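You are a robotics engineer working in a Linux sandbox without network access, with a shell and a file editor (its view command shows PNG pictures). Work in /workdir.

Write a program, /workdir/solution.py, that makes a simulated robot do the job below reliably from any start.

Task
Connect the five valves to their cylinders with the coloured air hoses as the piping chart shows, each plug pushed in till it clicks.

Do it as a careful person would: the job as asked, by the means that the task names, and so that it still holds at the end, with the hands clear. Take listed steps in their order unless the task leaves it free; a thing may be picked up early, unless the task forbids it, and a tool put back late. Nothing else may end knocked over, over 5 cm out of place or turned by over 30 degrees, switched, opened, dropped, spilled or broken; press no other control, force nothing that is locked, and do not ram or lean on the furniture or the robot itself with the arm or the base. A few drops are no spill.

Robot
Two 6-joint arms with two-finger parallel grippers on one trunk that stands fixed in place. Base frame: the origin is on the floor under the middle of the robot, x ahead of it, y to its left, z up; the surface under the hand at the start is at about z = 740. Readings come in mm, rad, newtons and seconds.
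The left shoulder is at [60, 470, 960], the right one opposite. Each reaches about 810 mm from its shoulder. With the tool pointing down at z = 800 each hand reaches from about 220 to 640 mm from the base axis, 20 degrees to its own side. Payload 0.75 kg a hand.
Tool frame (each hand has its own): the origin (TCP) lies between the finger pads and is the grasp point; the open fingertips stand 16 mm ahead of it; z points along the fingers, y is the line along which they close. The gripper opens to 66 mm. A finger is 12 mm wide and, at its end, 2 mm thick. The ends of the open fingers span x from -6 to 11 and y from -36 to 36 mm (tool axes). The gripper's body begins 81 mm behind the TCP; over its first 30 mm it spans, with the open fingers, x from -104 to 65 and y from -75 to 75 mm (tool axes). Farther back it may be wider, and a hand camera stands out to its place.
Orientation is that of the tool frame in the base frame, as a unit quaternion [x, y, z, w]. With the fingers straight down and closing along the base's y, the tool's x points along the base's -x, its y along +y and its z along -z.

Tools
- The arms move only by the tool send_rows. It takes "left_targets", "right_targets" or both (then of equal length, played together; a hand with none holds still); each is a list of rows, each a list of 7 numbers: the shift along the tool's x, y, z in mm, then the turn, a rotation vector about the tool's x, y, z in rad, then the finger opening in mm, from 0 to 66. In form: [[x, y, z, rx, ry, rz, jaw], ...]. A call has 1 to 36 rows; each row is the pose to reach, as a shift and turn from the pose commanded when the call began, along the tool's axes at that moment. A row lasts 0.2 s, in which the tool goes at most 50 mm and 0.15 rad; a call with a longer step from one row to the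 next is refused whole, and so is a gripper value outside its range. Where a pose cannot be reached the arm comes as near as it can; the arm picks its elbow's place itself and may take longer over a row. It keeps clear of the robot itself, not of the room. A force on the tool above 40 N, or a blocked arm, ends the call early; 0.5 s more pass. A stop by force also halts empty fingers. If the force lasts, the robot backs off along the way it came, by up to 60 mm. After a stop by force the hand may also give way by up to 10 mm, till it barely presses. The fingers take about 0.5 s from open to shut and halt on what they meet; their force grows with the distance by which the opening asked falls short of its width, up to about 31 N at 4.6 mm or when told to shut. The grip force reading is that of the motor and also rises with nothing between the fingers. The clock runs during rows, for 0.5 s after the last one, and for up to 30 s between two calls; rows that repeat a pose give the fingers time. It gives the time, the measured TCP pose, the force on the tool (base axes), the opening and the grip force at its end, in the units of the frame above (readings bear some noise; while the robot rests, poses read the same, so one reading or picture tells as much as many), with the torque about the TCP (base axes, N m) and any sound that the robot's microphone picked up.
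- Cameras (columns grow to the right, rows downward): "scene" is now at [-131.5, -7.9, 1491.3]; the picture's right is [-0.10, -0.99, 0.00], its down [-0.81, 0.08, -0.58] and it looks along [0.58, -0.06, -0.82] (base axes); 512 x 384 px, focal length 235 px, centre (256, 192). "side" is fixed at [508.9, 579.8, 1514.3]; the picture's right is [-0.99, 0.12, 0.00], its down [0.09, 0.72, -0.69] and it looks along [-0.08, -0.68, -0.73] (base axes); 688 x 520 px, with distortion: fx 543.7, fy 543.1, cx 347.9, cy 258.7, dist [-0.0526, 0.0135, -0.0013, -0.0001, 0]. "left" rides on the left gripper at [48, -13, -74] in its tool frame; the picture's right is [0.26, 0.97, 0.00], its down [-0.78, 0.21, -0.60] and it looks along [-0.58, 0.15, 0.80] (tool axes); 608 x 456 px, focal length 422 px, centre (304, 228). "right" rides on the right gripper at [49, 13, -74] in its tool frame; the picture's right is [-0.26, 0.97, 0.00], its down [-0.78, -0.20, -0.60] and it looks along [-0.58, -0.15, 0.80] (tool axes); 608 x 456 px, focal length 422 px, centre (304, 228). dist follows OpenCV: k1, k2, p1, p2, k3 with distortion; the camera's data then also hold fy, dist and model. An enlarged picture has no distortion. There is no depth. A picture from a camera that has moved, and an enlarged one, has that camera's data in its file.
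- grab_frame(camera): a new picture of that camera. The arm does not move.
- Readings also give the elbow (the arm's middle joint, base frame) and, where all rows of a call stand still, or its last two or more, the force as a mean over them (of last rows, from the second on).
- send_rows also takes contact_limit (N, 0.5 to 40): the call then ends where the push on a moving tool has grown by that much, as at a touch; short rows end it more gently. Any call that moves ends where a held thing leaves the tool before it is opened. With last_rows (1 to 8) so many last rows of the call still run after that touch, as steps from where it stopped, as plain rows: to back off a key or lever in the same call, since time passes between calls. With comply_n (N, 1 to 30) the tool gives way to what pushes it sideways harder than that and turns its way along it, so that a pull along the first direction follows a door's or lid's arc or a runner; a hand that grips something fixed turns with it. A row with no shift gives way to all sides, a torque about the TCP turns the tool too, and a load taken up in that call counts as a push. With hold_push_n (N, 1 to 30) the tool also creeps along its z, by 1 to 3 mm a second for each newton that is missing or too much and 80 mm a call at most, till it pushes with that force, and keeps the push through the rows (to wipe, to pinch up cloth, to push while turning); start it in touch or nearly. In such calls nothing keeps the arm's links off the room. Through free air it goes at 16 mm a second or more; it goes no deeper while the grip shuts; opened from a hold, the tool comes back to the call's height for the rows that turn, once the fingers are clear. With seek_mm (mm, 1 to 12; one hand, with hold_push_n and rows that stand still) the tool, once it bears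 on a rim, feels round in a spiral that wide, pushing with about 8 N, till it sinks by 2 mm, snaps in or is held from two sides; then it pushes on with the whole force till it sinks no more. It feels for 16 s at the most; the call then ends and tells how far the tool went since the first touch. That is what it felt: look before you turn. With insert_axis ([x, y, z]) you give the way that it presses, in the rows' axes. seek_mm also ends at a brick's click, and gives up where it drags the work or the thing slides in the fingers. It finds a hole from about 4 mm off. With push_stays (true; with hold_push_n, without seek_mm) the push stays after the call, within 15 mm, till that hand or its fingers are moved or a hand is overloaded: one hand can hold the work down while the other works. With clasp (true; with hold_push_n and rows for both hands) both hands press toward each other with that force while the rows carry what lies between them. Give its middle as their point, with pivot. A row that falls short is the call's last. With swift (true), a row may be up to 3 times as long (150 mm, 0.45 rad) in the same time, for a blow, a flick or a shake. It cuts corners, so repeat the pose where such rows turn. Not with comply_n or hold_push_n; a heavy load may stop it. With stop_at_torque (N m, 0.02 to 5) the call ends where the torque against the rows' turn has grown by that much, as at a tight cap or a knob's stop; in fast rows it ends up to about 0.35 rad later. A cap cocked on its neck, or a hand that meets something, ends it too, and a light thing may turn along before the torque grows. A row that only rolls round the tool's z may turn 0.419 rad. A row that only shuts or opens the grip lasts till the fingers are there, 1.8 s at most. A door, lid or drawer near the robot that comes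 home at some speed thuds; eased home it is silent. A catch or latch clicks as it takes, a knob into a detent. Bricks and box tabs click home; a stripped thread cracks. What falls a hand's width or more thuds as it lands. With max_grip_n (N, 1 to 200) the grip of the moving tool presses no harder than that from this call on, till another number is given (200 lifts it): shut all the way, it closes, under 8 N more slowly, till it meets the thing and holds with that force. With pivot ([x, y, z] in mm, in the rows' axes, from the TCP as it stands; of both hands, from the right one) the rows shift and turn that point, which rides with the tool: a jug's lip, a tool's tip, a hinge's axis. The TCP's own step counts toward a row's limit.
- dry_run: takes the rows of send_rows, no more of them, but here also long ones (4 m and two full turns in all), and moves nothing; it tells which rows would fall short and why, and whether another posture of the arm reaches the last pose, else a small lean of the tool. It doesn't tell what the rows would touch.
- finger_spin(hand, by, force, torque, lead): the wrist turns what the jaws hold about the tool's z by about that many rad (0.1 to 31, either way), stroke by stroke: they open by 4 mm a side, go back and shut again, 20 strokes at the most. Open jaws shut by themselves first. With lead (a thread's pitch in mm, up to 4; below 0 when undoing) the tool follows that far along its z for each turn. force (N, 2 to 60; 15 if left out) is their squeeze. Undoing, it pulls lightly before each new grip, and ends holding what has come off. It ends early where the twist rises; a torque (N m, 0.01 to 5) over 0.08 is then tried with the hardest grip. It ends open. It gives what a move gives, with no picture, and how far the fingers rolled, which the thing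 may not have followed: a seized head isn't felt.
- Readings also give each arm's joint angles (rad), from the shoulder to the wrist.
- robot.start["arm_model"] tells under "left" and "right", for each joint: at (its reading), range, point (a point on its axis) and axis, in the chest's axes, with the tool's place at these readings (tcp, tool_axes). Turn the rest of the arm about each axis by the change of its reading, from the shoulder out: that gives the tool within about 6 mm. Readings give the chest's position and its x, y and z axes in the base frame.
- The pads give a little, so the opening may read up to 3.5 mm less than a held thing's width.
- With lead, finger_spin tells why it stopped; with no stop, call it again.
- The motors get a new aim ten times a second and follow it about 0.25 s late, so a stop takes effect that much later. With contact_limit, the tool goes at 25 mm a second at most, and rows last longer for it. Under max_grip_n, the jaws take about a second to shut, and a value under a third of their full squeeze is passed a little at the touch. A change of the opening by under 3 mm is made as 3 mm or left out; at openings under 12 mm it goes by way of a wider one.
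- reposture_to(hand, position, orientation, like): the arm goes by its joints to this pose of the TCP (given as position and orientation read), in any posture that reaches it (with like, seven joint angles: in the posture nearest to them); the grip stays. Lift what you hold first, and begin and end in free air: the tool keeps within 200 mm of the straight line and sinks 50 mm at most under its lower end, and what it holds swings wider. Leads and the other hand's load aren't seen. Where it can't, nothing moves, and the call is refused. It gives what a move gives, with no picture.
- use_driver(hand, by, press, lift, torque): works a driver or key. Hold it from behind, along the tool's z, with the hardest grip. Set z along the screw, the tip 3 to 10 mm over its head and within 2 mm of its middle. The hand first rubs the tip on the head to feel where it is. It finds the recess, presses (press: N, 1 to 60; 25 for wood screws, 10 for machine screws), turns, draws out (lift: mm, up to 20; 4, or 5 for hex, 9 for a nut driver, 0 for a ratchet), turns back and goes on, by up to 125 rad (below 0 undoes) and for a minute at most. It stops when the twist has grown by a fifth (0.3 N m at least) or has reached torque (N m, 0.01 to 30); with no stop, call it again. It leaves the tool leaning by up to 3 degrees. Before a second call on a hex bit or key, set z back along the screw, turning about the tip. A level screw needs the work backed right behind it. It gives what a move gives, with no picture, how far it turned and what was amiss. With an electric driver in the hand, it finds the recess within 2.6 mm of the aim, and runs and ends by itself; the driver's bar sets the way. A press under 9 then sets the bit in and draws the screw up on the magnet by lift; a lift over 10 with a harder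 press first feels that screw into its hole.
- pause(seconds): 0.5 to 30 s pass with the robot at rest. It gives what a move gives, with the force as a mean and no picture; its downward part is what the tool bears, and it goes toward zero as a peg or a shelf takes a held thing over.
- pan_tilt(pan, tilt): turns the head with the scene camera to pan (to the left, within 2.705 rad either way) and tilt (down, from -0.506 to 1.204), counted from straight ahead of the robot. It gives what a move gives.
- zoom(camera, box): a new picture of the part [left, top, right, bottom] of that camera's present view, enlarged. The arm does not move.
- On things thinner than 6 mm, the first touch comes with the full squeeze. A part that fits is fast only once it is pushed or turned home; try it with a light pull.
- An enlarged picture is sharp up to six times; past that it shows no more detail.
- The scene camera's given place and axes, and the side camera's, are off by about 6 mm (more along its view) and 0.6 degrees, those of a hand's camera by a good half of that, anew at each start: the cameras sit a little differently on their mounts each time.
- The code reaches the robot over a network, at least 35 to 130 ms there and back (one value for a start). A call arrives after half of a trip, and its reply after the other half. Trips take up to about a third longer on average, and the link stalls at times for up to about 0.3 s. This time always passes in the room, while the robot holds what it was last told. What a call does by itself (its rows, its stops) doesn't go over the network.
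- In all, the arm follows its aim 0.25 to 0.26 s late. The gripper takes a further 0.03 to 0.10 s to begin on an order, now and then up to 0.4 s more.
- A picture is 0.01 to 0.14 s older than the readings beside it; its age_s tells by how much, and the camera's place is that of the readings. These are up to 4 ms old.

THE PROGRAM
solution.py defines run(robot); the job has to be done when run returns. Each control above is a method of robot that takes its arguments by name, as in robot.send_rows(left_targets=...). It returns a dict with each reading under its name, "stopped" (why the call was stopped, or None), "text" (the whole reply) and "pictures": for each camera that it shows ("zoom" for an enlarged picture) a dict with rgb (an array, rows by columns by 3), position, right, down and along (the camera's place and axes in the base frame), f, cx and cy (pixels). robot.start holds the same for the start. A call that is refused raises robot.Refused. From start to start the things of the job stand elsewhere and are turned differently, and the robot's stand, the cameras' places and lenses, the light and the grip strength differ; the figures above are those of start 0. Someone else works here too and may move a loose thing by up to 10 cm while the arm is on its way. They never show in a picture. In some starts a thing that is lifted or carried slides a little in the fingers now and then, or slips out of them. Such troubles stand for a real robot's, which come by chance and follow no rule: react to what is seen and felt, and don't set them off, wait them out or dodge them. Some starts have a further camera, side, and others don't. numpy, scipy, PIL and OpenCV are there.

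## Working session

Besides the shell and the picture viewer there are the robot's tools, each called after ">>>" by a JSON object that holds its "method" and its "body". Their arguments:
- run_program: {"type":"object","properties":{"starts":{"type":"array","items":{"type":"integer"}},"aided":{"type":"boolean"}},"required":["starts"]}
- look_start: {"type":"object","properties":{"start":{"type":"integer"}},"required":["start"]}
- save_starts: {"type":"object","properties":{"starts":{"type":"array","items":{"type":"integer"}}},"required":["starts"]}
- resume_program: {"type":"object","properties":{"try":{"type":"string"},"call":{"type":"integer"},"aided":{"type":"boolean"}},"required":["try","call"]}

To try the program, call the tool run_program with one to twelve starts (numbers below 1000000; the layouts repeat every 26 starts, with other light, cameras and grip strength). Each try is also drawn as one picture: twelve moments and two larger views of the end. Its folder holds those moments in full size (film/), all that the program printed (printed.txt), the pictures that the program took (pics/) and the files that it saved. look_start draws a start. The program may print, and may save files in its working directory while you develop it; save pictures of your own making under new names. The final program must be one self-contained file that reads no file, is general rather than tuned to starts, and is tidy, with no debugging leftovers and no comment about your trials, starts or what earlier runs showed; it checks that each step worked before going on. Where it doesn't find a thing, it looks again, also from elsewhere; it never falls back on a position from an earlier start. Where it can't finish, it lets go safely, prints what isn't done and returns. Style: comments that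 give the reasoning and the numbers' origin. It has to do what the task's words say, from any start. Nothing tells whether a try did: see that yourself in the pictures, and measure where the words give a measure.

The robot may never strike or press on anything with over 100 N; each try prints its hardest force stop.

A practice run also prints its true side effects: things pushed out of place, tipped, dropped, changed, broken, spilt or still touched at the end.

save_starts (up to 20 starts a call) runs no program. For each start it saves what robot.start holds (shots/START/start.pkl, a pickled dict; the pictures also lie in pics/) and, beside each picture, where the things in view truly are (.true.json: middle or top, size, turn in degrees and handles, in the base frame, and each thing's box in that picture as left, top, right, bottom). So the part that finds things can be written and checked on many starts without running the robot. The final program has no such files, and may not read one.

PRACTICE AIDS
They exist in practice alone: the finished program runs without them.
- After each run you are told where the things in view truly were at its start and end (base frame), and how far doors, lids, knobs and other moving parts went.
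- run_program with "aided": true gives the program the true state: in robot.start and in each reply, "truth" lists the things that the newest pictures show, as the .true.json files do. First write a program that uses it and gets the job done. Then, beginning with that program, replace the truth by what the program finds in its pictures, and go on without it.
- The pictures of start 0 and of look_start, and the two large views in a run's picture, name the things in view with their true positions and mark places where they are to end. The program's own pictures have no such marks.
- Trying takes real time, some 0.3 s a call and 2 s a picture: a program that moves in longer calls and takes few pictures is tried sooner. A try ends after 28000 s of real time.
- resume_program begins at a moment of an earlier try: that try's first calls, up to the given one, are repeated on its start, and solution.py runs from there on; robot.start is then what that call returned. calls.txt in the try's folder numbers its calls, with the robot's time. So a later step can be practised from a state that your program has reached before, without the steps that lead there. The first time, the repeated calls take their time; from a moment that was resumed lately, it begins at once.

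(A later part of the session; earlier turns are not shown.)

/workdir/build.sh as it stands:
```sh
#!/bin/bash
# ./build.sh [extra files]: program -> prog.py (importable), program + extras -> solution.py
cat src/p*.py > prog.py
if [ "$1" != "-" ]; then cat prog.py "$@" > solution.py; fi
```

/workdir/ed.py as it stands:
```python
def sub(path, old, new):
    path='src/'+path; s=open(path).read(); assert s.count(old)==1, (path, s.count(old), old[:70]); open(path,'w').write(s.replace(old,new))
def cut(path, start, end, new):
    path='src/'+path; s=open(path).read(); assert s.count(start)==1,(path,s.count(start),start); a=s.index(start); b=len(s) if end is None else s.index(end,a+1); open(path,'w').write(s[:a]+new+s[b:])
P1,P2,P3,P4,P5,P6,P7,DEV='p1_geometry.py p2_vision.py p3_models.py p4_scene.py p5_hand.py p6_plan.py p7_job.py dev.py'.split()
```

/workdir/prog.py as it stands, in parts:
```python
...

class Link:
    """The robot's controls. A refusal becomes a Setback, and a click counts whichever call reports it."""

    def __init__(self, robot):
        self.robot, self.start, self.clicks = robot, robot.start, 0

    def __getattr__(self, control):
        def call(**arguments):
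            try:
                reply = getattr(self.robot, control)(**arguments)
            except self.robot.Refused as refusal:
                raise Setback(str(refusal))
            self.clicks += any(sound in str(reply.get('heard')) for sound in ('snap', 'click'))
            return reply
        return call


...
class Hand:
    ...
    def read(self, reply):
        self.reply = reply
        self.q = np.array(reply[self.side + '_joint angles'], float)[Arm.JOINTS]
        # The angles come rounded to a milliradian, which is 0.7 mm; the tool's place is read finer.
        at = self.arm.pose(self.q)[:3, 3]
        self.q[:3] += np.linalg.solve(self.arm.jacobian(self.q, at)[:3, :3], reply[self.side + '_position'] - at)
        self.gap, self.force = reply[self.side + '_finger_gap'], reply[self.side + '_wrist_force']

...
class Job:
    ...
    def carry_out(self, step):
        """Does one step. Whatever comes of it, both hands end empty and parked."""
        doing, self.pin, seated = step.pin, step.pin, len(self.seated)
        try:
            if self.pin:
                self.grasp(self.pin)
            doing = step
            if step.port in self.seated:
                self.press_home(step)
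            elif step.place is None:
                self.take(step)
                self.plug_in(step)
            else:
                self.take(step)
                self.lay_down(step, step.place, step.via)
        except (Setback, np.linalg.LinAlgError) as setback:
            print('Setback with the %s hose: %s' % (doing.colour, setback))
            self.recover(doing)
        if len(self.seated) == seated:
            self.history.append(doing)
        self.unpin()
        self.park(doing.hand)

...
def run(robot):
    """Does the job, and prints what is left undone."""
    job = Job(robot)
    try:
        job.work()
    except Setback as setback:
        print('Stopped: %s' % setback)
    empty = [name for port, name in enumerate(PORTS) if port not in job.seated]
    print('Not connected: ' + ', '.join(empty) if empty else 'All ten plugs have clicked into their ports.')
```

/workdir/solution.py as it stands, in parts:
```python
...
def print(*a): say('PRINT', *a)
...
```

```bash
cd /workdir; grep -h DEPTHS runs/039_*/dev.txt | cut -c1-110; ./sum.sh runs/039_* | grep -v '^$' | grep -v "c-\?[0-9]* PLUG\( far \[[-0-9 ]*\]\)\?\( x\)\? + OK\( !out {}\)\?$" | cut -c1-140; cat runs/039_start260/printed.txt | tail -5
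```

```text
[671 972s] DEPTHS [ 0.3  0.2 -0.1 -0.3 -0.   0.2  0.2 -0.   0.4  0.7]
[629 914s] DEPTHS [-0.   0.   0.1 -0.5  0.   0.2 -0.3  0.2  0.3  0.6]
[761 1090s] DEPTHS [ 0.  -0.2 -0.5 -0.3 -0.3 -0.2 -0.   0.4  0.   0.4]
[685 967s] DEPTHS [ 0.   0.  -0.1 -0.2 -0.5  0.2 -0.4  0.3  0.3  0.5]
[801 1117s] DEPTHS [ 0.1  0.1 -0.1 -0.1  0.  -0.1  0.  -0.1  0.2  0.4]
[640 945s] DEPTHS [ 0.3 -0.  -0.2 -0.5 -0.4  0.2  0.1  0.2  0.4  0.6]
[674 1026s] DEPTHS [ 0.2  0.  -0.2 -0.5  0.1  0.4  0.3  0.2  0.2  0.5]
[640 929s] DEPTHS [ 0.3  0.  -0.  -0.5 -0.3  0.2 -0.   0.4  0.4  0.7]
[616 905s] DEPTHS [ 0.1 -0.   0.  -0.4 -0.3 -0.1 -0.1  0.4  0.3  0.5]
[657 938s] DEPTHS [ 0.2  0.1  0.1 -0.4 -0.   0.1 -0.3  0.   0.2  0.4]
[723 1023s] DEPTHS [ 0.1 -0.1 -0.3 -0.   0.1  0.3  0.3  0.4  0.4  0.8]
[615 894s] DEPTHS [ 0.2 -0.1 -0.1 -0.2 -0.2  0.2  0.1  0.3  0.3  0.7]
== runs/039_start260
33 L yellow C [-33 164] 90 l0 r36 back cr 0.00 c-7 LAY [-141 244] 90 
388 L red A [-146 107] 100 l0 r0 cr 0.00 c248 LAY [-115 67] 25 
410 R red A [-166 16] 64 l0 r0 BARE cr 0.00 c154 LAY [-219 56] 64 
432 L red A [-190 140] 76 l20 r0 cr 1.00 c157 LAY [-167 220] 76 
== runs/039_start261
33 L yellow C [-63 129] 97 l0 r-18 cr 0.00 c71 LAY [-115 249] 97 
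457 R black LIFT [-166 -368] -72 l40 r0 cr 0.00 c-192 PLUG STOP + OK
== runs/039_start264
33 L red A [-40 116] 87 l0 r36 back cr 0.00 c99 LAY [-167 276] 87 
135 L red L1 [-268 364] 92 l0 r18 cr 0.00 c-110 LAY [-193 324] 92 
159 L red L1 [-263 365] 94 l20 r36 cr 0.00 c-28 LAY [-193 325] 94 
240 R green L4 [-173 -416] -74 l40 r0 cr 0.00 c-199 PLUG x x + OK
684 L red L1 [-225 135] 169 l0 r0 back BARE cr 0.00 c-3 LAY [-161 195] 102 SWING
== runs/039_start267
33 L yellow C [-44 297] 89 l20 r0 back cr 0.00 c142 LAY [-115 297] 89 
56 L red A [-19 133] 79 l0 r36 back cr 0.00 c117 LAY [-141 253] 79 
83 L yellow C [-130 334] 114 l40 r-12 cr 0.00 c118 PLUG far [-150 340] x x + OK
557 L black D [-176 319] 84 l20 r0 cr 0.00 c308 LAY [-182 264] 84 
== runs/039_start268
33 L yellow C [-25 212] 91 l0 r36 back cr 0.00 c-82 LAY [-115 212] 91 
62 L yellow C [-112 216] 100 l40 r-12 cr 0.00 c-1 PLUG far [-150 340] x x + OK
200 R black D [-80 -366] -71 l40 r0 cr 0.00 c90 PLUG far [-150 -382] x x + OK
332 L red A [-114 81] 104 l0 r0 cr 0.00 c119 LAY [-115 121] 54 
  PIN left red [-122 135 -31] yaw 84 pitch 0 lean 20 roll 0 cost 0
489 L red A [-135 66] 74 l0 r0 BARE cr 0.00 c129 LAY [-115 146] 99 
511 L red A [-131 214] 111 l20 r0 cr 0.00 c44 LAY [-141 294] 111 
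535 L red A [-141 296] 117 l20 r0 cr 0.00 c113 LAY [-193 216] 92 
558 L red A [-200 215] 100 l40 r0 cr 0.00 c135 PLUG far [-130 354] x x + OK
== runs/039_start269
33 L yellow C [-32 200] 92 l0 r36 back cr 0.00 c-32 LAY [-167 320] 92 
113 L yellow L2 [-131 323] 64 l40 r0 cr 0.84 c-91 PLUG x x + OK
  PIN left red [-195 243 -31] yaw 95 pitch 0 lean 20 roll 0 cost 0
204 R green E [-141 -258] -102 l40 r0 cr 0.00 c260 PLUG far [-150 -424] x x + OK
== runs/039_start271
33 L yellow C [-42 124] 86 l0 r36 back cr 0.00 c127 LAY [-141 204] 86 
263 L red A [-125 60] 97 l0 r0 cr 0.00 c203 LAY [-115 100] 47 
288 R red A [-170 6] 89 l0 r0 BARE cr 0.00 c159 LAY [-219 86] 89 
314 L red A [-199 205] 87 l40 r0 cr 0.80 c139 !something is in the way of a finger
340 L red A [-199 205] 85 l20 r0 cr 0.58 c178 LAY [-141 285] 85 
== runs/039_start274
33 L red A [-127 196] 94 l20 r0 cr 0.00 c84 LAY [-141 236] 94 
179 L yellow C [-28 223] 87 l0 r36 back cr 0.00 c-14 LAY [-115 303] 87 
311 R blue B [-242 -194] -95 l40 r0 cr 0.00 c258 PLUG far [-150 -298] STOP OK
  PIN left red [-143 238 -31] yaw 96 pitch 0 lean 20 roll 0 cost 0
== runs/039_start275
33 R green E [-38 -104] -78 l0 r18 cr 0.00 c123 LAY [-141 -104] -78 
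== runs/039_start276
33 L red A [-34 246] 93 l0 r36 back cr 0.00 c-31 LAY [-115 246] 93 
278 L yellow C [-89 163] 96 l0 r0 cr 0.00 c188 LAY [-115 203] 71 
== runs/039_start277
33 L yellow C [-25 156] 84 l0 r36 back cr 0.00 c32 LAY [-115 196] 84 
63 L yellow C [-116 195] 93 l20 r0 cr 0.00 c79 LAY [-167 235] 93 
88 L yellow C [-168 234] 98 l40 r0 cr 0.00 c-2 PLUG far [-150 340] x x + OK
177 L yellow L2 [-180 339] 81 l40 r0 cr 0.00 c-200 PLUG x x + OK
258 L red A [-138 124] 98 l0 r0 cr 0.00 c194 LAY [-115 84] 48 
281 R red A [-148 -343] -73 l20 r0 cr 0.00 c116 LAY [-164 -291] -73 
== runs/039_start279
33 L yellow C [-37 328] 95 l0 r0 cr 0.00 c-45 LAY [-115 328] 95 
353 L red A [-125 115] 89 l0 r0 cr 0.00 c230 LAY [-167 195] 89 
375 L red A [-171 196] 106 l20 r0 cr 0.00 c104 LAY [-219 236] 106 
seated 10 steps 14 cpu 82 real 1189
```

```bash
cd /workdir && python3 - <<'EOF'
from ed import *
sub(P5,'''class Link:
''','''# A fit to a picture that shows nothing of its model may fail in its sums; that is a setback like any other.
TROUBLES = Setback, ValueError, IndexError, cv2.error


class Link:
''')
sub(P7,"except (Setback, np.linalg.LinAlgError) as setback:","except TROUBLES as setback:")
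sub(P7,'''    except Setback as setback:
        print('Stopped''','''    except TROUBLES as setback:
        print('Stopped''')
EOF
./build.sh && cp -r src old/src_040 && cmp prog.py solution.py && python3 -c "
import solution, numpy as np; print(issubclass(np.linalg.LinAlgError, ValueError))" && grep -n "open(\|pickle\|imwrite\|import " solution.py && awk 'length>120' solution.py | wc -l && head -14 solution.py && tail -32 solution.py && grep -n "print(" solution.py
```

```text
True
12:import collections
13:import contextlib
14:import itertools
16:import cv2
17:import numpy as np
18:from scipy.optimize import least_squares
19:from scipy.sparse.csgraph import dijkstra
20:from scipy.spatial import KDTree
21:from scipy.spatial.distance import cdist
22:from scipy.spatial.transform import Rotation
0
"""Connects the five valves to their cylinders with the air hoses, as the piping chart shows.

The head camera finds the rack, reads the chart and maps the hoses on the bench. The arms' readings are
degrees off, and a bore forgives only a millimetre, so each hand first learns its errors from the rack.
The job then goes in steps, with a new look at the bench after each. As a rule a hand takes a plug by its
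sleeve, draws the hose up out of the others, lays it toward its port, lines plug and port up in one picture
and pushes until the latch clicks; the other plug then lies ready. A plug that cannot be taken as it lies
is first moved, or drawn out by its hose. At the end every plug is measured, and pressed home if need be.

Lengths are in mm, forces in N, and angles in rad unless marked DEG. A frame or pose is a 4 x 4 matrix.
"""
import collections
import contextlib
import itertools


def hidden_length(line):
    """How much of a hose is missing from its line, as when an end hangs over the bench's edge."""
    return np.clip(HOSE_LENGTH - 5 * len(line), 0, 180)


def cheapest(steps):
    return min(filter(None, steps), key=lambda step: step.cost, default=None)


def next_try(misses):
    """The likeliest place of the bore (y, z), given where the tip has met the face.

    The bore is mostly within a millimetre of where it is seen, and takes a tip from about that far off.
    """
    places = np.mgrid[-4:4.1:.25, -4:4.1:.25].reshape(2, -1).T
    odds = (1 + (places ** 2).sum(1) / 1.5) ** -2
    for miss in misses:
        odds *= 1 - .85 * np.exp(-(((places - miss) ** 2).sum(1) / .9) ** 2)
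    return places[cv2.GaussianBlur(odds.reshape(33, 33), (0, 0), 2).argmax()]


def run(robot):
    """Does the job, and prints what is left undone."""
    job = Job(robot)
    try:
        job.work()
    except TROUBLES as setback:
        print('Stopped: %s' % setback)
    empty = [name for port, name in enumerate(PORTS) if port not in job.seated]
    print('Not connected: ' + ', '.join(empty) if empty else 'All ten plugs have clicked into their ports.')
2220:            print('Setback with the %s hose: %s' % (doing.colour, setback))
2266:                    print('The plug in %s has clicked, but stays %.0f mm short of home.' % (PORTS[port], short))
2300:        print('Stopped: %s' % setback)
2302:    print('Not connected: ' + ', '.join(empty) if empty else 'All ten plugs have clicked into their ports.')
```

```bash
cd /workdir && cmp solution.py prog.py && wc -l solution.py && python3 -c "import ast;ast.parse(open('solution.py').read());print('ok')" && ls runs | tail -5
```

```text
2302 solution.py
ok
039_start274
039_start275
039_start276
039_start277
039_start279
```

```bash
cd /workdir && sed -n 1,420p solution.py
```

```text
"""Connects the five valves to their cylinders with the air hoses, as the piping chart shows.

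The head camera finds the rack, reads the chart and maps the hoses on the bench. The arms' readings are
degrees off, and a bore forgives only a millimetre, so each hand first learns its errors from the rack.
The job then goes in steps, with a new look at the bench after each. As a rule a hand takes a plug by its
sleeve, draws the hose up out of the others, lays it toward its port, lines plug and port up in one picture
and pushes until the latch clicks; the other plug then lies ready. A plug that cannot be taken as it lies
is first moved, or drawn out by its hose. At the end every plug is measured, and pressed home if need be.

Lengths are in mm, forces in N, and angles in rad unless marked DEG. A frame or pose is a 4 x 4 matrix.
"""
import collections
import contextlib
import itertools

import cv2
import numpy as np
from scipy.optimize import least_squares
from scipy.sparse.csgraph import dijkstra
from scipy.spatial import KDTree
from scipy.spatial.distance import cdist
from scipy.spatial.transform import Rotation

X, Y, Z = np.eye(3)
DEG = np.pi / 180


# ---------------------------------------------------------------- geometry

def unit(v):
    v = np.asarray(v, float)
    return v / (np.linalg.norm(v) + 1e-12)


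def wrap(angle):
    return (angle + np.pi) % (2 * np.pi) - np.pi


def spin(axis, angle):
    """Rotation matrix about a unit axis."""
    x, y, z = axis
    c, s = np.cos(angle), np.sin(angle)
    k = 1 - c
    return np.array([[c + x * x * k, x * y * k - z * s, x * z * k + y * s],
                     [x * y * k + z * s, c + y * y * k, y * z * k - x * s],
                     [x * z * k - y * s, y * z * k + x * s, c + z * z * k]])


def nearest_rotation(M):
    u, _, v = np.linalg.svd(M)
    return u @ v


def angle_about(axis, u, v):
    """The turn about an axis that takes u toward v."""
    x, y, z = axis
    across = np.array([y * u[2] - z * u[1], z * u[0] - x * u[2], x * u[1] - y * u[0]])
    return np.arctan2(across @ v, u @ v - (axis @ u) * (axis @ v))


def frame(R=np.eye(3), p=(0, 0, 0)):
    T = np.eye(4)
    T[:3, :3], T[:3, 3] = R, p
    return T


def inverse(T):
    return frame(T[:3, :3].T, -T[:3, :3].T @ T[:3, 3])


def apply(T, points):
    return np.asarray(points, float) @ T[:3, :3].T + T[:3, 3]


def nudge(x):
    """The frame for six numbers: a shift and a rotation vector."""
    return frame(spin(unit(x[3:6]), np.linalg.norm(x[3:6])), x[:3])


def numbers(T):
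    """The reverse of nudge."""
    return np.r_[T[:3, 3], Rotation.from_matrix(T[:3, :3]).as_rotvec()]


def shifted(T, by):
    return frame(T[:3, :3], T[:3, 3] + by)


def between(A, B, share):
    """The pose part of the way from A to B: straight, and turning evenly."""
    return A @ nudge(share * numbers(inverse(A) @ B))


def bearing(way):
    return np.arctan2(way[1], way[0])


def heading(T):
    return bearing(T[:3, 0])


def spread(shift, turn):
    """Covariance of a nudge from standard deviations in mm and degrees."""
    return np.diag(np.r_[np.broadcast_to(shift, 3), np.broadcast_to(turn, 3) * DEG] ** 2)


class Arm:
    """Kinematics of one arm as its motors see it, in the base frame."""

    JOINTS = [0, 1, 3, 4, 5, 6]  # the readings hold a seventh angle that never moves

    def __init__(self, start, side):
        model = start['arm_model'][side]
        chest = frame(np.array(start['chest axes'], float).T, start['chest position'])
        pick = lambda name: np.array(model[name], float)[self.JOINTS]
        self.at, self.range = pick('at'), pick('range')
        self.points = apply(chest, pick('point'))
        self.axes = np.array([unit(chest[:3, :3] @ a) for a in pick('axis')])
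        self.tool = chest @ frame(nearest_rotation(np.array(model['tool_axes']).T), model['tcp'])
        self.wrist = apply(inverse(self.tool), self.points[4])

    def chain(self, q):
        """The tool's pose, and a point and the direction of each joint's axis."""
        R, t, points, axes = np.eye(3), np.zeros(3), [], []
        for axis, point, angle in zip(self.axes, self.points, q - self.at):
            points.append(R @ point + t)
            axes.append(R @ axis)
            turn = spin(axis, angle)
            t, R = t + R @ (point - turn @ point), R @ turn
        return frame(R, t) @ self.tool, np.array(points), np.array(axes)

    def pose(self, q):
        return self.chain(q)[0]

    def jacobian(self, q, at):
        """Shift of a point on the tool (rows 0-2) and turn (rows 3-5) per radian of each joint."""
        _, points, axes = self.chain(q)
        return np.vstack([np.cross(axes, at - points).T, axes.T])

    def load(self, q):
        """Gravity's torque on each joint in N m, for rough masses at elbow, wrist and gripper."""
        T, points, axes = self.chain(q)
        weights = ((2, points[2], 7.), (3, points[4], 7.), (6, apply(T, [-10, 0, -120]), 8.))
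        torque = np.zeros(6)
        for carriers, place, newtons in weights:
            torque[:carriers] += (np.cross(place - points, -newtons * Z) * axes).sum(1)[:carriers]
        return torque / 1000

    def angles(self, T):
        """Joint angles for a tool pose, elbow up and wrist bent down; None beyond the arm's length."""
        a, at = self.axes, self.at
        shoulder, elbow, wrist = self.points[[1, 2, 4]]
        goal = apply(T, self.wrist) - shoulder
        upper, fore = elbow - shoulder, wrist - elbow
        bend = (goal @ goal - upper @ upper - fore @ fore) / (2 * np.sqrt((upper @ upper) * (fore @ fore)))
        if abs(bend) > 1:
            return None
        d = np.zeros(6)
        d[0] = angle_about(a[0], wrist - shoulder, goal)
        bent = angle_about(a[2], upper, fore)
        d[2] = np.sign(bent) * np.arccos(bend) - bent
        R0, R2 = spin(a[0], d[0]), spin(a[2], d[2])
        d[1] = angle_about(a[1], upper + R2 @ fore, R0.T @ goal)
        rest = (R0 @ spin(a[1], d[1]) @ R2).T @ T[:3, :3] @ self.tool[:3, :3].T
        along = rest @ a[5]
        tip, tipped = np.arccos(np.clip(a[3] @ along, -1, 1)), angle_about(a[4], a[3], a[5])
        d[4] = max(wrap(at[4] + k * tip - tipped) for k in (1, -1)) - at[4]
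        R4 = spin(a[4], d[4])
        d[3] = angle_about(a[3], R4 @ a[5], along)
        d[5] = angle_about(a[5], a[4], (spin(a[3], d[3]) @ R4).T @ rest @ a[4])
        return wrap(at + d)

    def room(self, q):
        """Radians to the nearest joint limit, or to the straight wrist at which the arm sticks."""
        if q is None:
            return -1.
        return min((q - self.range[:, 0]).min(), (self.range[:, 1] - q).min(), q[4] - .2)


# ---------------------------------------------------------------- fitting edge models to pictures

# Weights of red, green and blue that rise across an edge; ANY takes a change of any kind.
BRIGHT = np.ones(3) / 3
BRASS = np.array([.5, .5, -1])
PAPER = np.array([2.3, .3, -1.6])  # warm white on bluish grey
GREENISH = np.array([-1., 2, -1])
ANY = np.zeros(3)


def sample(image, uv):
    """Values at pixel coordinates in which the first pixel spans 0 to 1."""
    grid = (np.asarray(uv, np.float32) - .5).reshape(-1, uv.shape[-2] if uv.ndim > 2 else 1, 2)
    values = cv2.remap(image, grid[..., 0], grid[..., 1], cv2.INTER_LINEAR, borderMode=cv2.BORDER_REPLICATE)
    return values.reshape(uv.shape[:-1] + image.shape[2:])


class View:
    """A picture with its lens, and a mask of what the robot's own parts hide."""

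    def __init__(self, picture):
        self.rgb = cv2.GaussianBlur(np.asarray(picture['rgb'], np.float32)[..., :3], (0, 0), .7)
        self.f = float(picture['f'])
        self.centre = np.array([picture['cx'], picture['cy']], float)
        self.size = np.array(self.rgb.shape[1::-1])
        axes = np.array([picture['right'], picture['down'], picture['along']], float).T
        self.pose = frame(nearest_rotation(axes), picture['position'])
        self.hidden = np.zeros(self.rgb.shape[:2], np.uint8)

    def pixels(self, points):
        return self.centre + self.f * points[..., :2] / np.maximum(points[..., 2:], 1.)

    def margin(self, uv):
        return np.minimum(uv, self.size - uv).min(-1)

    def outline(self, points, image, value, grow=0):
        """Paints the convex hull of points (camera frame), grown by some pixels."""
        hull = cv2.convexHull(np.clip(16 * (self.pixels(points) - .5), -1e5, 1e5).astype(np.int32))
        cv2.fillConvexPoly(image, hull, value, shift=4)
        if grow:
            cv2.polylines(image, [hull], True, value, 2 * grow, shift=4)

    def hide(self, points, grow):
        self.outline(points, self.hidden, 255, grow)


class Edges:
    """Points on the edges of a model.

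    Each has a tangent, a side toward which the weighted colour rises, the model's accuracy
    there (mm) and the least step that counts (as a share of the brightness).
    """

    def __init__(self):
        self.rows = []

    def add(self, points, tangents, sides, weights, accuracy, least):
        n = len(points)
        self.rows.append(np.c_[points, np.broadcast_to(tangents, (n, 3)), np.broadcast_to(sides, (n, 3)),
                               np.tile([*weights, accuracy, least], (n, 1))])

    def line(self, a, b, side, *rest, pitch=2.5):
        a, b = np.array(a, float), np.array(b, float)
        n = max(2, int(np.linalg.norm(b - a) / pitch))
        self.add(a + np.outer((np.arange(n) + .5) / n, b - a), unit(b - a), side, *rest)

    def table(self):
        return np.vstack(self.rows)


POINT, TANGENT, SIDE, WEIGHTS = (np.s_[:, i:i + 3] for i in (0, 3, 6, 9))
ACCURACY, LEAST = np.s_[:, 12], np.s_[:, 13]


def project_edges(view, edges, T):
    """The edges in sight, with their pixels, their normals and the pixels per mm."""
    points = apply(T, edges[POINT])
    uv = view.pixels(points)
    tangent, side = (view.pixels(points + .1 * edges[k] @ T[:3, :3].T) - uv for k in (TANGENT, SIDE))
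    normal = tangent[:, ::-1] * [1, -1]
    normal *= (np.sign((normal * side).sum(1)) / (np.linalg.norm(normal, axis=1) + 1e-9))[:, None]
    seen = (points[:, 2] > 25) & (view.margin(uv) > 4) & (sample(view.hidden, uv) == 0)
    return edges[seen], uv[seen], normal[seen], view.f / points[seen, 2]


def rise(steps, weights):
    """The weighted size of colour steps."""
    if weights.ndim == 1:
        return steps @ weights if weights.any() else np.sqrt(np.einsum('...i,...i', steps, steps)) / 1.7
    return np.where(weights.any(-1), (steps * weights).sum(-1), np.linalg.norm(steps, axis=-1) / 1.7)


def find_edges(view, edges, uv, normal, reach):
    """How far along its normal each edge shows in the picture, and whether it shows at all."""
    half = int(np.ceil(2 * reach)) + 6
    t = np.arange(-half, half + 1) * .5
    line = uv[:, None] + t[:, None] * normal[:, None]
    profile = sum(sample(view.rgb, line + k * normal[:, None, ::-1] * [1, -1]) for k in (-1, 0, 1)) / 3
    mean = (profile[:, :-2] + profile[:, 1:-1] + profile[:, 2:]) / 3
    ahead, behind, t = mean[:, 4:], mean[:, :-4], t[3:-3]
    # The peak is taken on the plain step: dividing by the brightness would drag it to the dark side.
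    step = rise(ahead - behind, edges[WEIGHTS][:, None])
    strength = (step / ((ahead + behind).mean(-1) / 2 + 10) / edges[LEAST][:, None])[:, 1:-1]
    peak = (step[:, 1:-1] >= step[:, :-2]) & (step[:, 1:-1] > step[:, 2:]) & (strength > 1)
    score = peak * (np.minimum(strength, 4) * np.exp(-(t[1:-1] / (reach + .5)) ** 2) + 1e-4 * strength)
    k, rows = score.argmax(1) + 1, np.arange(len(edges))
    a, b, c = step[rows, k - 1], step[rows, k], step[rows, k + 1]
    return t[k] + .25 * (a - c) / np.minimum(a - 2 * b + c, -1e-6), score.max(1) > 0


class Fit:
    """Lays an edge model on pictures of one camera.

    `pose(x)` takes the model to the camera's frame, x has the covariance `prior` about zero,
    and `model(eye)` gives the edges as seen from a point. The search narrows through `reaches`
    (pixels). `info` is what the pictures alone tell about x, `share` the part of the edges met.
    """

    def __init__(self, views, model, pose, prior, reaches, x=None):
        self.x = np.zeros(len(prior)) if x is None else np.array(x, float)
        self.info, self.met = 0 * prior, np.zeros(0, bool)
        self.firmness = np.linalg.inv(prior)
        probes = np.diag(np.sqrt(np.diag(prior)) * 1e-3)
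        for reach in reaches:
            T = pose(self.x)
            edges, near = model(inverse(T)[:3, 3]), [pose(self.x + e) for e in probes]
            rows = [self.measure(view, edges, T, near, reach) for view in views]
            miss, found, noise, slopes = (np.concatenate(column) for column in zip(*rows))
            if len(miss) < 4:
                self.met = np.zeros(len(miss), bool)
                break
            self.solve(miss, found, noise, slopes / np.diag(probes), reach)
        self.pose = pose(self.x)
        self.cov = np.linalg.inv(self.info + self.firmness)
        self.count = int(self.met.sum())
        self.share = self.count / max(len(self.met), 1)

    @staticmethod
    def measure(view, edges, T, near, reach):
        """For each edge point: its miss, whether it shows, its noise, and its shift at each of the poses `near`."""
        edges, uv, normal, scale = project_edges(view, edges, T)
        if not len(edges):
            return np.zeros(0), np.zeros(0, bool), np.zeros(0), np.zeros((0, len(near)))
        miss, found = find_edges(view, edges, uv, normal, reach)
        slopes = [((view.pixels(apply(N, edges[POINT])) - uv) * normal).sum(1) for N in near]
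        return miss, found, np.hypot(edges[ACCURACY] * scale, .25), np.array(slopes).T

    def solve(self, miss, found, noise, J, reach):
        """Weighted least squares that trusts far misses less and less."""
        step = np.zeros(len(self.x))
        for slack in reach / np.array([2, 4, 8, 8]):
            doubt = ((J @ step - miss) / np.maximum(1.5 * noise, slack)) ** 2
            # Neighbouring points err together, so four of them count as one.
            weight = found / (1 + doubt) ** 2 / np.maximum(noise, slack / 2) ** 2 / 4
            self.info = J.T @ (weight[:, None] * J)
            step = np.linalg.solve(self.info + self.firmness, J.T @ (weight * miss) - self.firmness @ self.x)
        self.x = self.x + step
        self.met = found & (abs(J @ step - miss) < 2.5 * noise)


class Matcher:
    """Scores a model's edges at every shift of the picture, up to a reach in pixels."""

    def __init__(self, view, reach, stride=1):
        self.view, self.reach, self.stride, self.maps = view, reach, stride, {}
        smooth = cv2.GaussianBlur(view.rgb, (0, 0), .6 + stride / 2)
        scale = 4 * (view.hidden == 0) / (smooth.mean(-1) + 10)
        self.slopes = [g * np.float32(scale[..., None]) for g in np.gradient(smooth, axis=(1, 0))]
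        steps = np.arange(-reach, reach + 1, stride)
        self.shifts = np.stack(np.meshgrid(steps, steps), -1)

    def response(self, weights, least, direction):
        """How well each pixel shows an edge of one kind whose normal points in one of 24 directions."""
        key = weights, least, direction
        if key not in self.maps:
            (du, dv), c, s = self.slopes, float(np.cos(direction * np.pi / 12)), float(np.sin(direction * np.pi / 12))
            along, across = (rise(g, np.float32(weights)) for g in (c * du + s * dv, c * dv - s * du))
            # Strong edges count a little more, which centres the match on them.
            strength = np.maximum(along - 1.5 * abs(across), 0) / float(least)
            self.maps[key] = np.pad(strength / (strength + 1), self.reach)
        return self.maps[key]

    def scores(self, edges, T):
        """For each shift, how well the edges show on average, from 0 to 1."""
        edges, uv, normal, _ = project_edges(self.view, edges, T)
        total, span = np.zeros(self.shifts.shape[:2], np.float32), 2 * self.reach + 1
        directions = np.round(np.arctan2(normal[:, 1], normal[:, 0]) * 12 / np.pi).astype(int) % 24
        for (u, v), weights, least, direction in zip(uv.astype(int).tolist(), edges[WEIGHTS].tolist(),
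                                                     edges[LEAST].tolist(), directions.tolist()):
            response = self.response(tuple(weights), least, direction if any(weights) else direction % 12)
            total += response[v:v + span:self.stride, u:u + span:self.stride]
        return total / max(len(edges), 20)

    def best(self, edges, T):
        """The best score and its shift."""
        scores = self.scores(edges, T)
        return scores.max(), self.shifts.reshape(-1, 2)[scores.argmax()]


# ---------------------------------------------------------------- the things of the job
# All places are in the rack's frame: its origin is the mouth of valve C's port, X goes into the
# ports, Y to the left and Z up. Sizes (mm) are the parts' own, measured in close-up pictures.

PORTS = ('LANE 1', 'LANE 2', 'VALVE A', 'VALVE B', 'VALVE C', 'VALVE D', 'VALVE E', 'LANE 3', 'LANE 4', 'LIFT')
VALVES = range(2, 7)
PORT_Y = np.array([235., 165, 84, 42, 0, -42, -84, -165, -230, -295])
BENCH = -39.3
BLOCK_X, BLOCK_HALF, BLOCK_FOOT = 4.85, 22.7, -31.85  # the block that bears a cylinder's port
CIRCLE = np.array([[0, np.cos(a), np.sin(a)] for a in np.arange(24) * np.pi / 12])


def rack_edges(eye):
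    """Brass rings, labels, blocks and the base plate's edge, as seen from a point."""
    edges, around = Edges(), np.cross(X, CIRCLE)

    def label(x, y, half, low, high, *rest):
        for k, z in ((-1, low), (1, high)):
            edges.line((x, y + k * half, low + 1), (x, y + k * half, high - 1), -k * Y, *rest)
            edges.line((x, y - half + 1, z), (x, y + half - 1, z), -k * Z, *rest)

    for port, y in enumerate(PORT_Y):
        facing = CIRCLE @ unit(eye - y * Y)
        # The brass ring's front rim, its rear rim (often lost in a glint), the grey lip and the bore.
        for x, radius, where, side, weights, accuracy in (
                (0, 8.87, facing < 0, -1, BRASS, .25), (2.64, 9.38, facing > .1, -1, BRASS, .35),
                (0, 4.32, facing < 2, 1, BRASS, .12), (0, 3.25, facing < 2, 1, BRIGHT, .15)):
            edges.add((x, y, 0) + radius * CIRCLE[where], around[where], side * CIRCLE[where], weights, accuracy, .12)
        if port in VALVES:
            label(7.97, y, 12.07, 22.88, 47.02, PAPER, .15, .1)
            continue
        shorter = 25 * (PORTS[port] == 'LIFT')
        label(BLOCK_X, y, 21.5, 112.7 - shorter, 131.1 - shorter, BRIGHT, .25, .2)
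        for k in (-1, 1):
            if k * (eye[1] - y) < BLOCK_HALF - 2:
                corner = np.array([BLOCK_X, y + k * BLOCK_HALF, 0])
                edges.line(corner + (BLOCK_FOOT + 2) * Z, corner + 16 * Z, k * Y, BRIGHT, .4, .1, pitch=4)
        edges.line((BLOCK_X, y - 20, BLOCK_FOOT), (BLOCK_X, y + 20, BLOCK_FOOT), -Z, BRIGHT, .4, .15, pitch=4)
    edges.line((4.17, -335, -39.65), (4.17, 270, -39.65), -Z, GREENISH, .4, .06, pitch=4)
    return edges.table()
```

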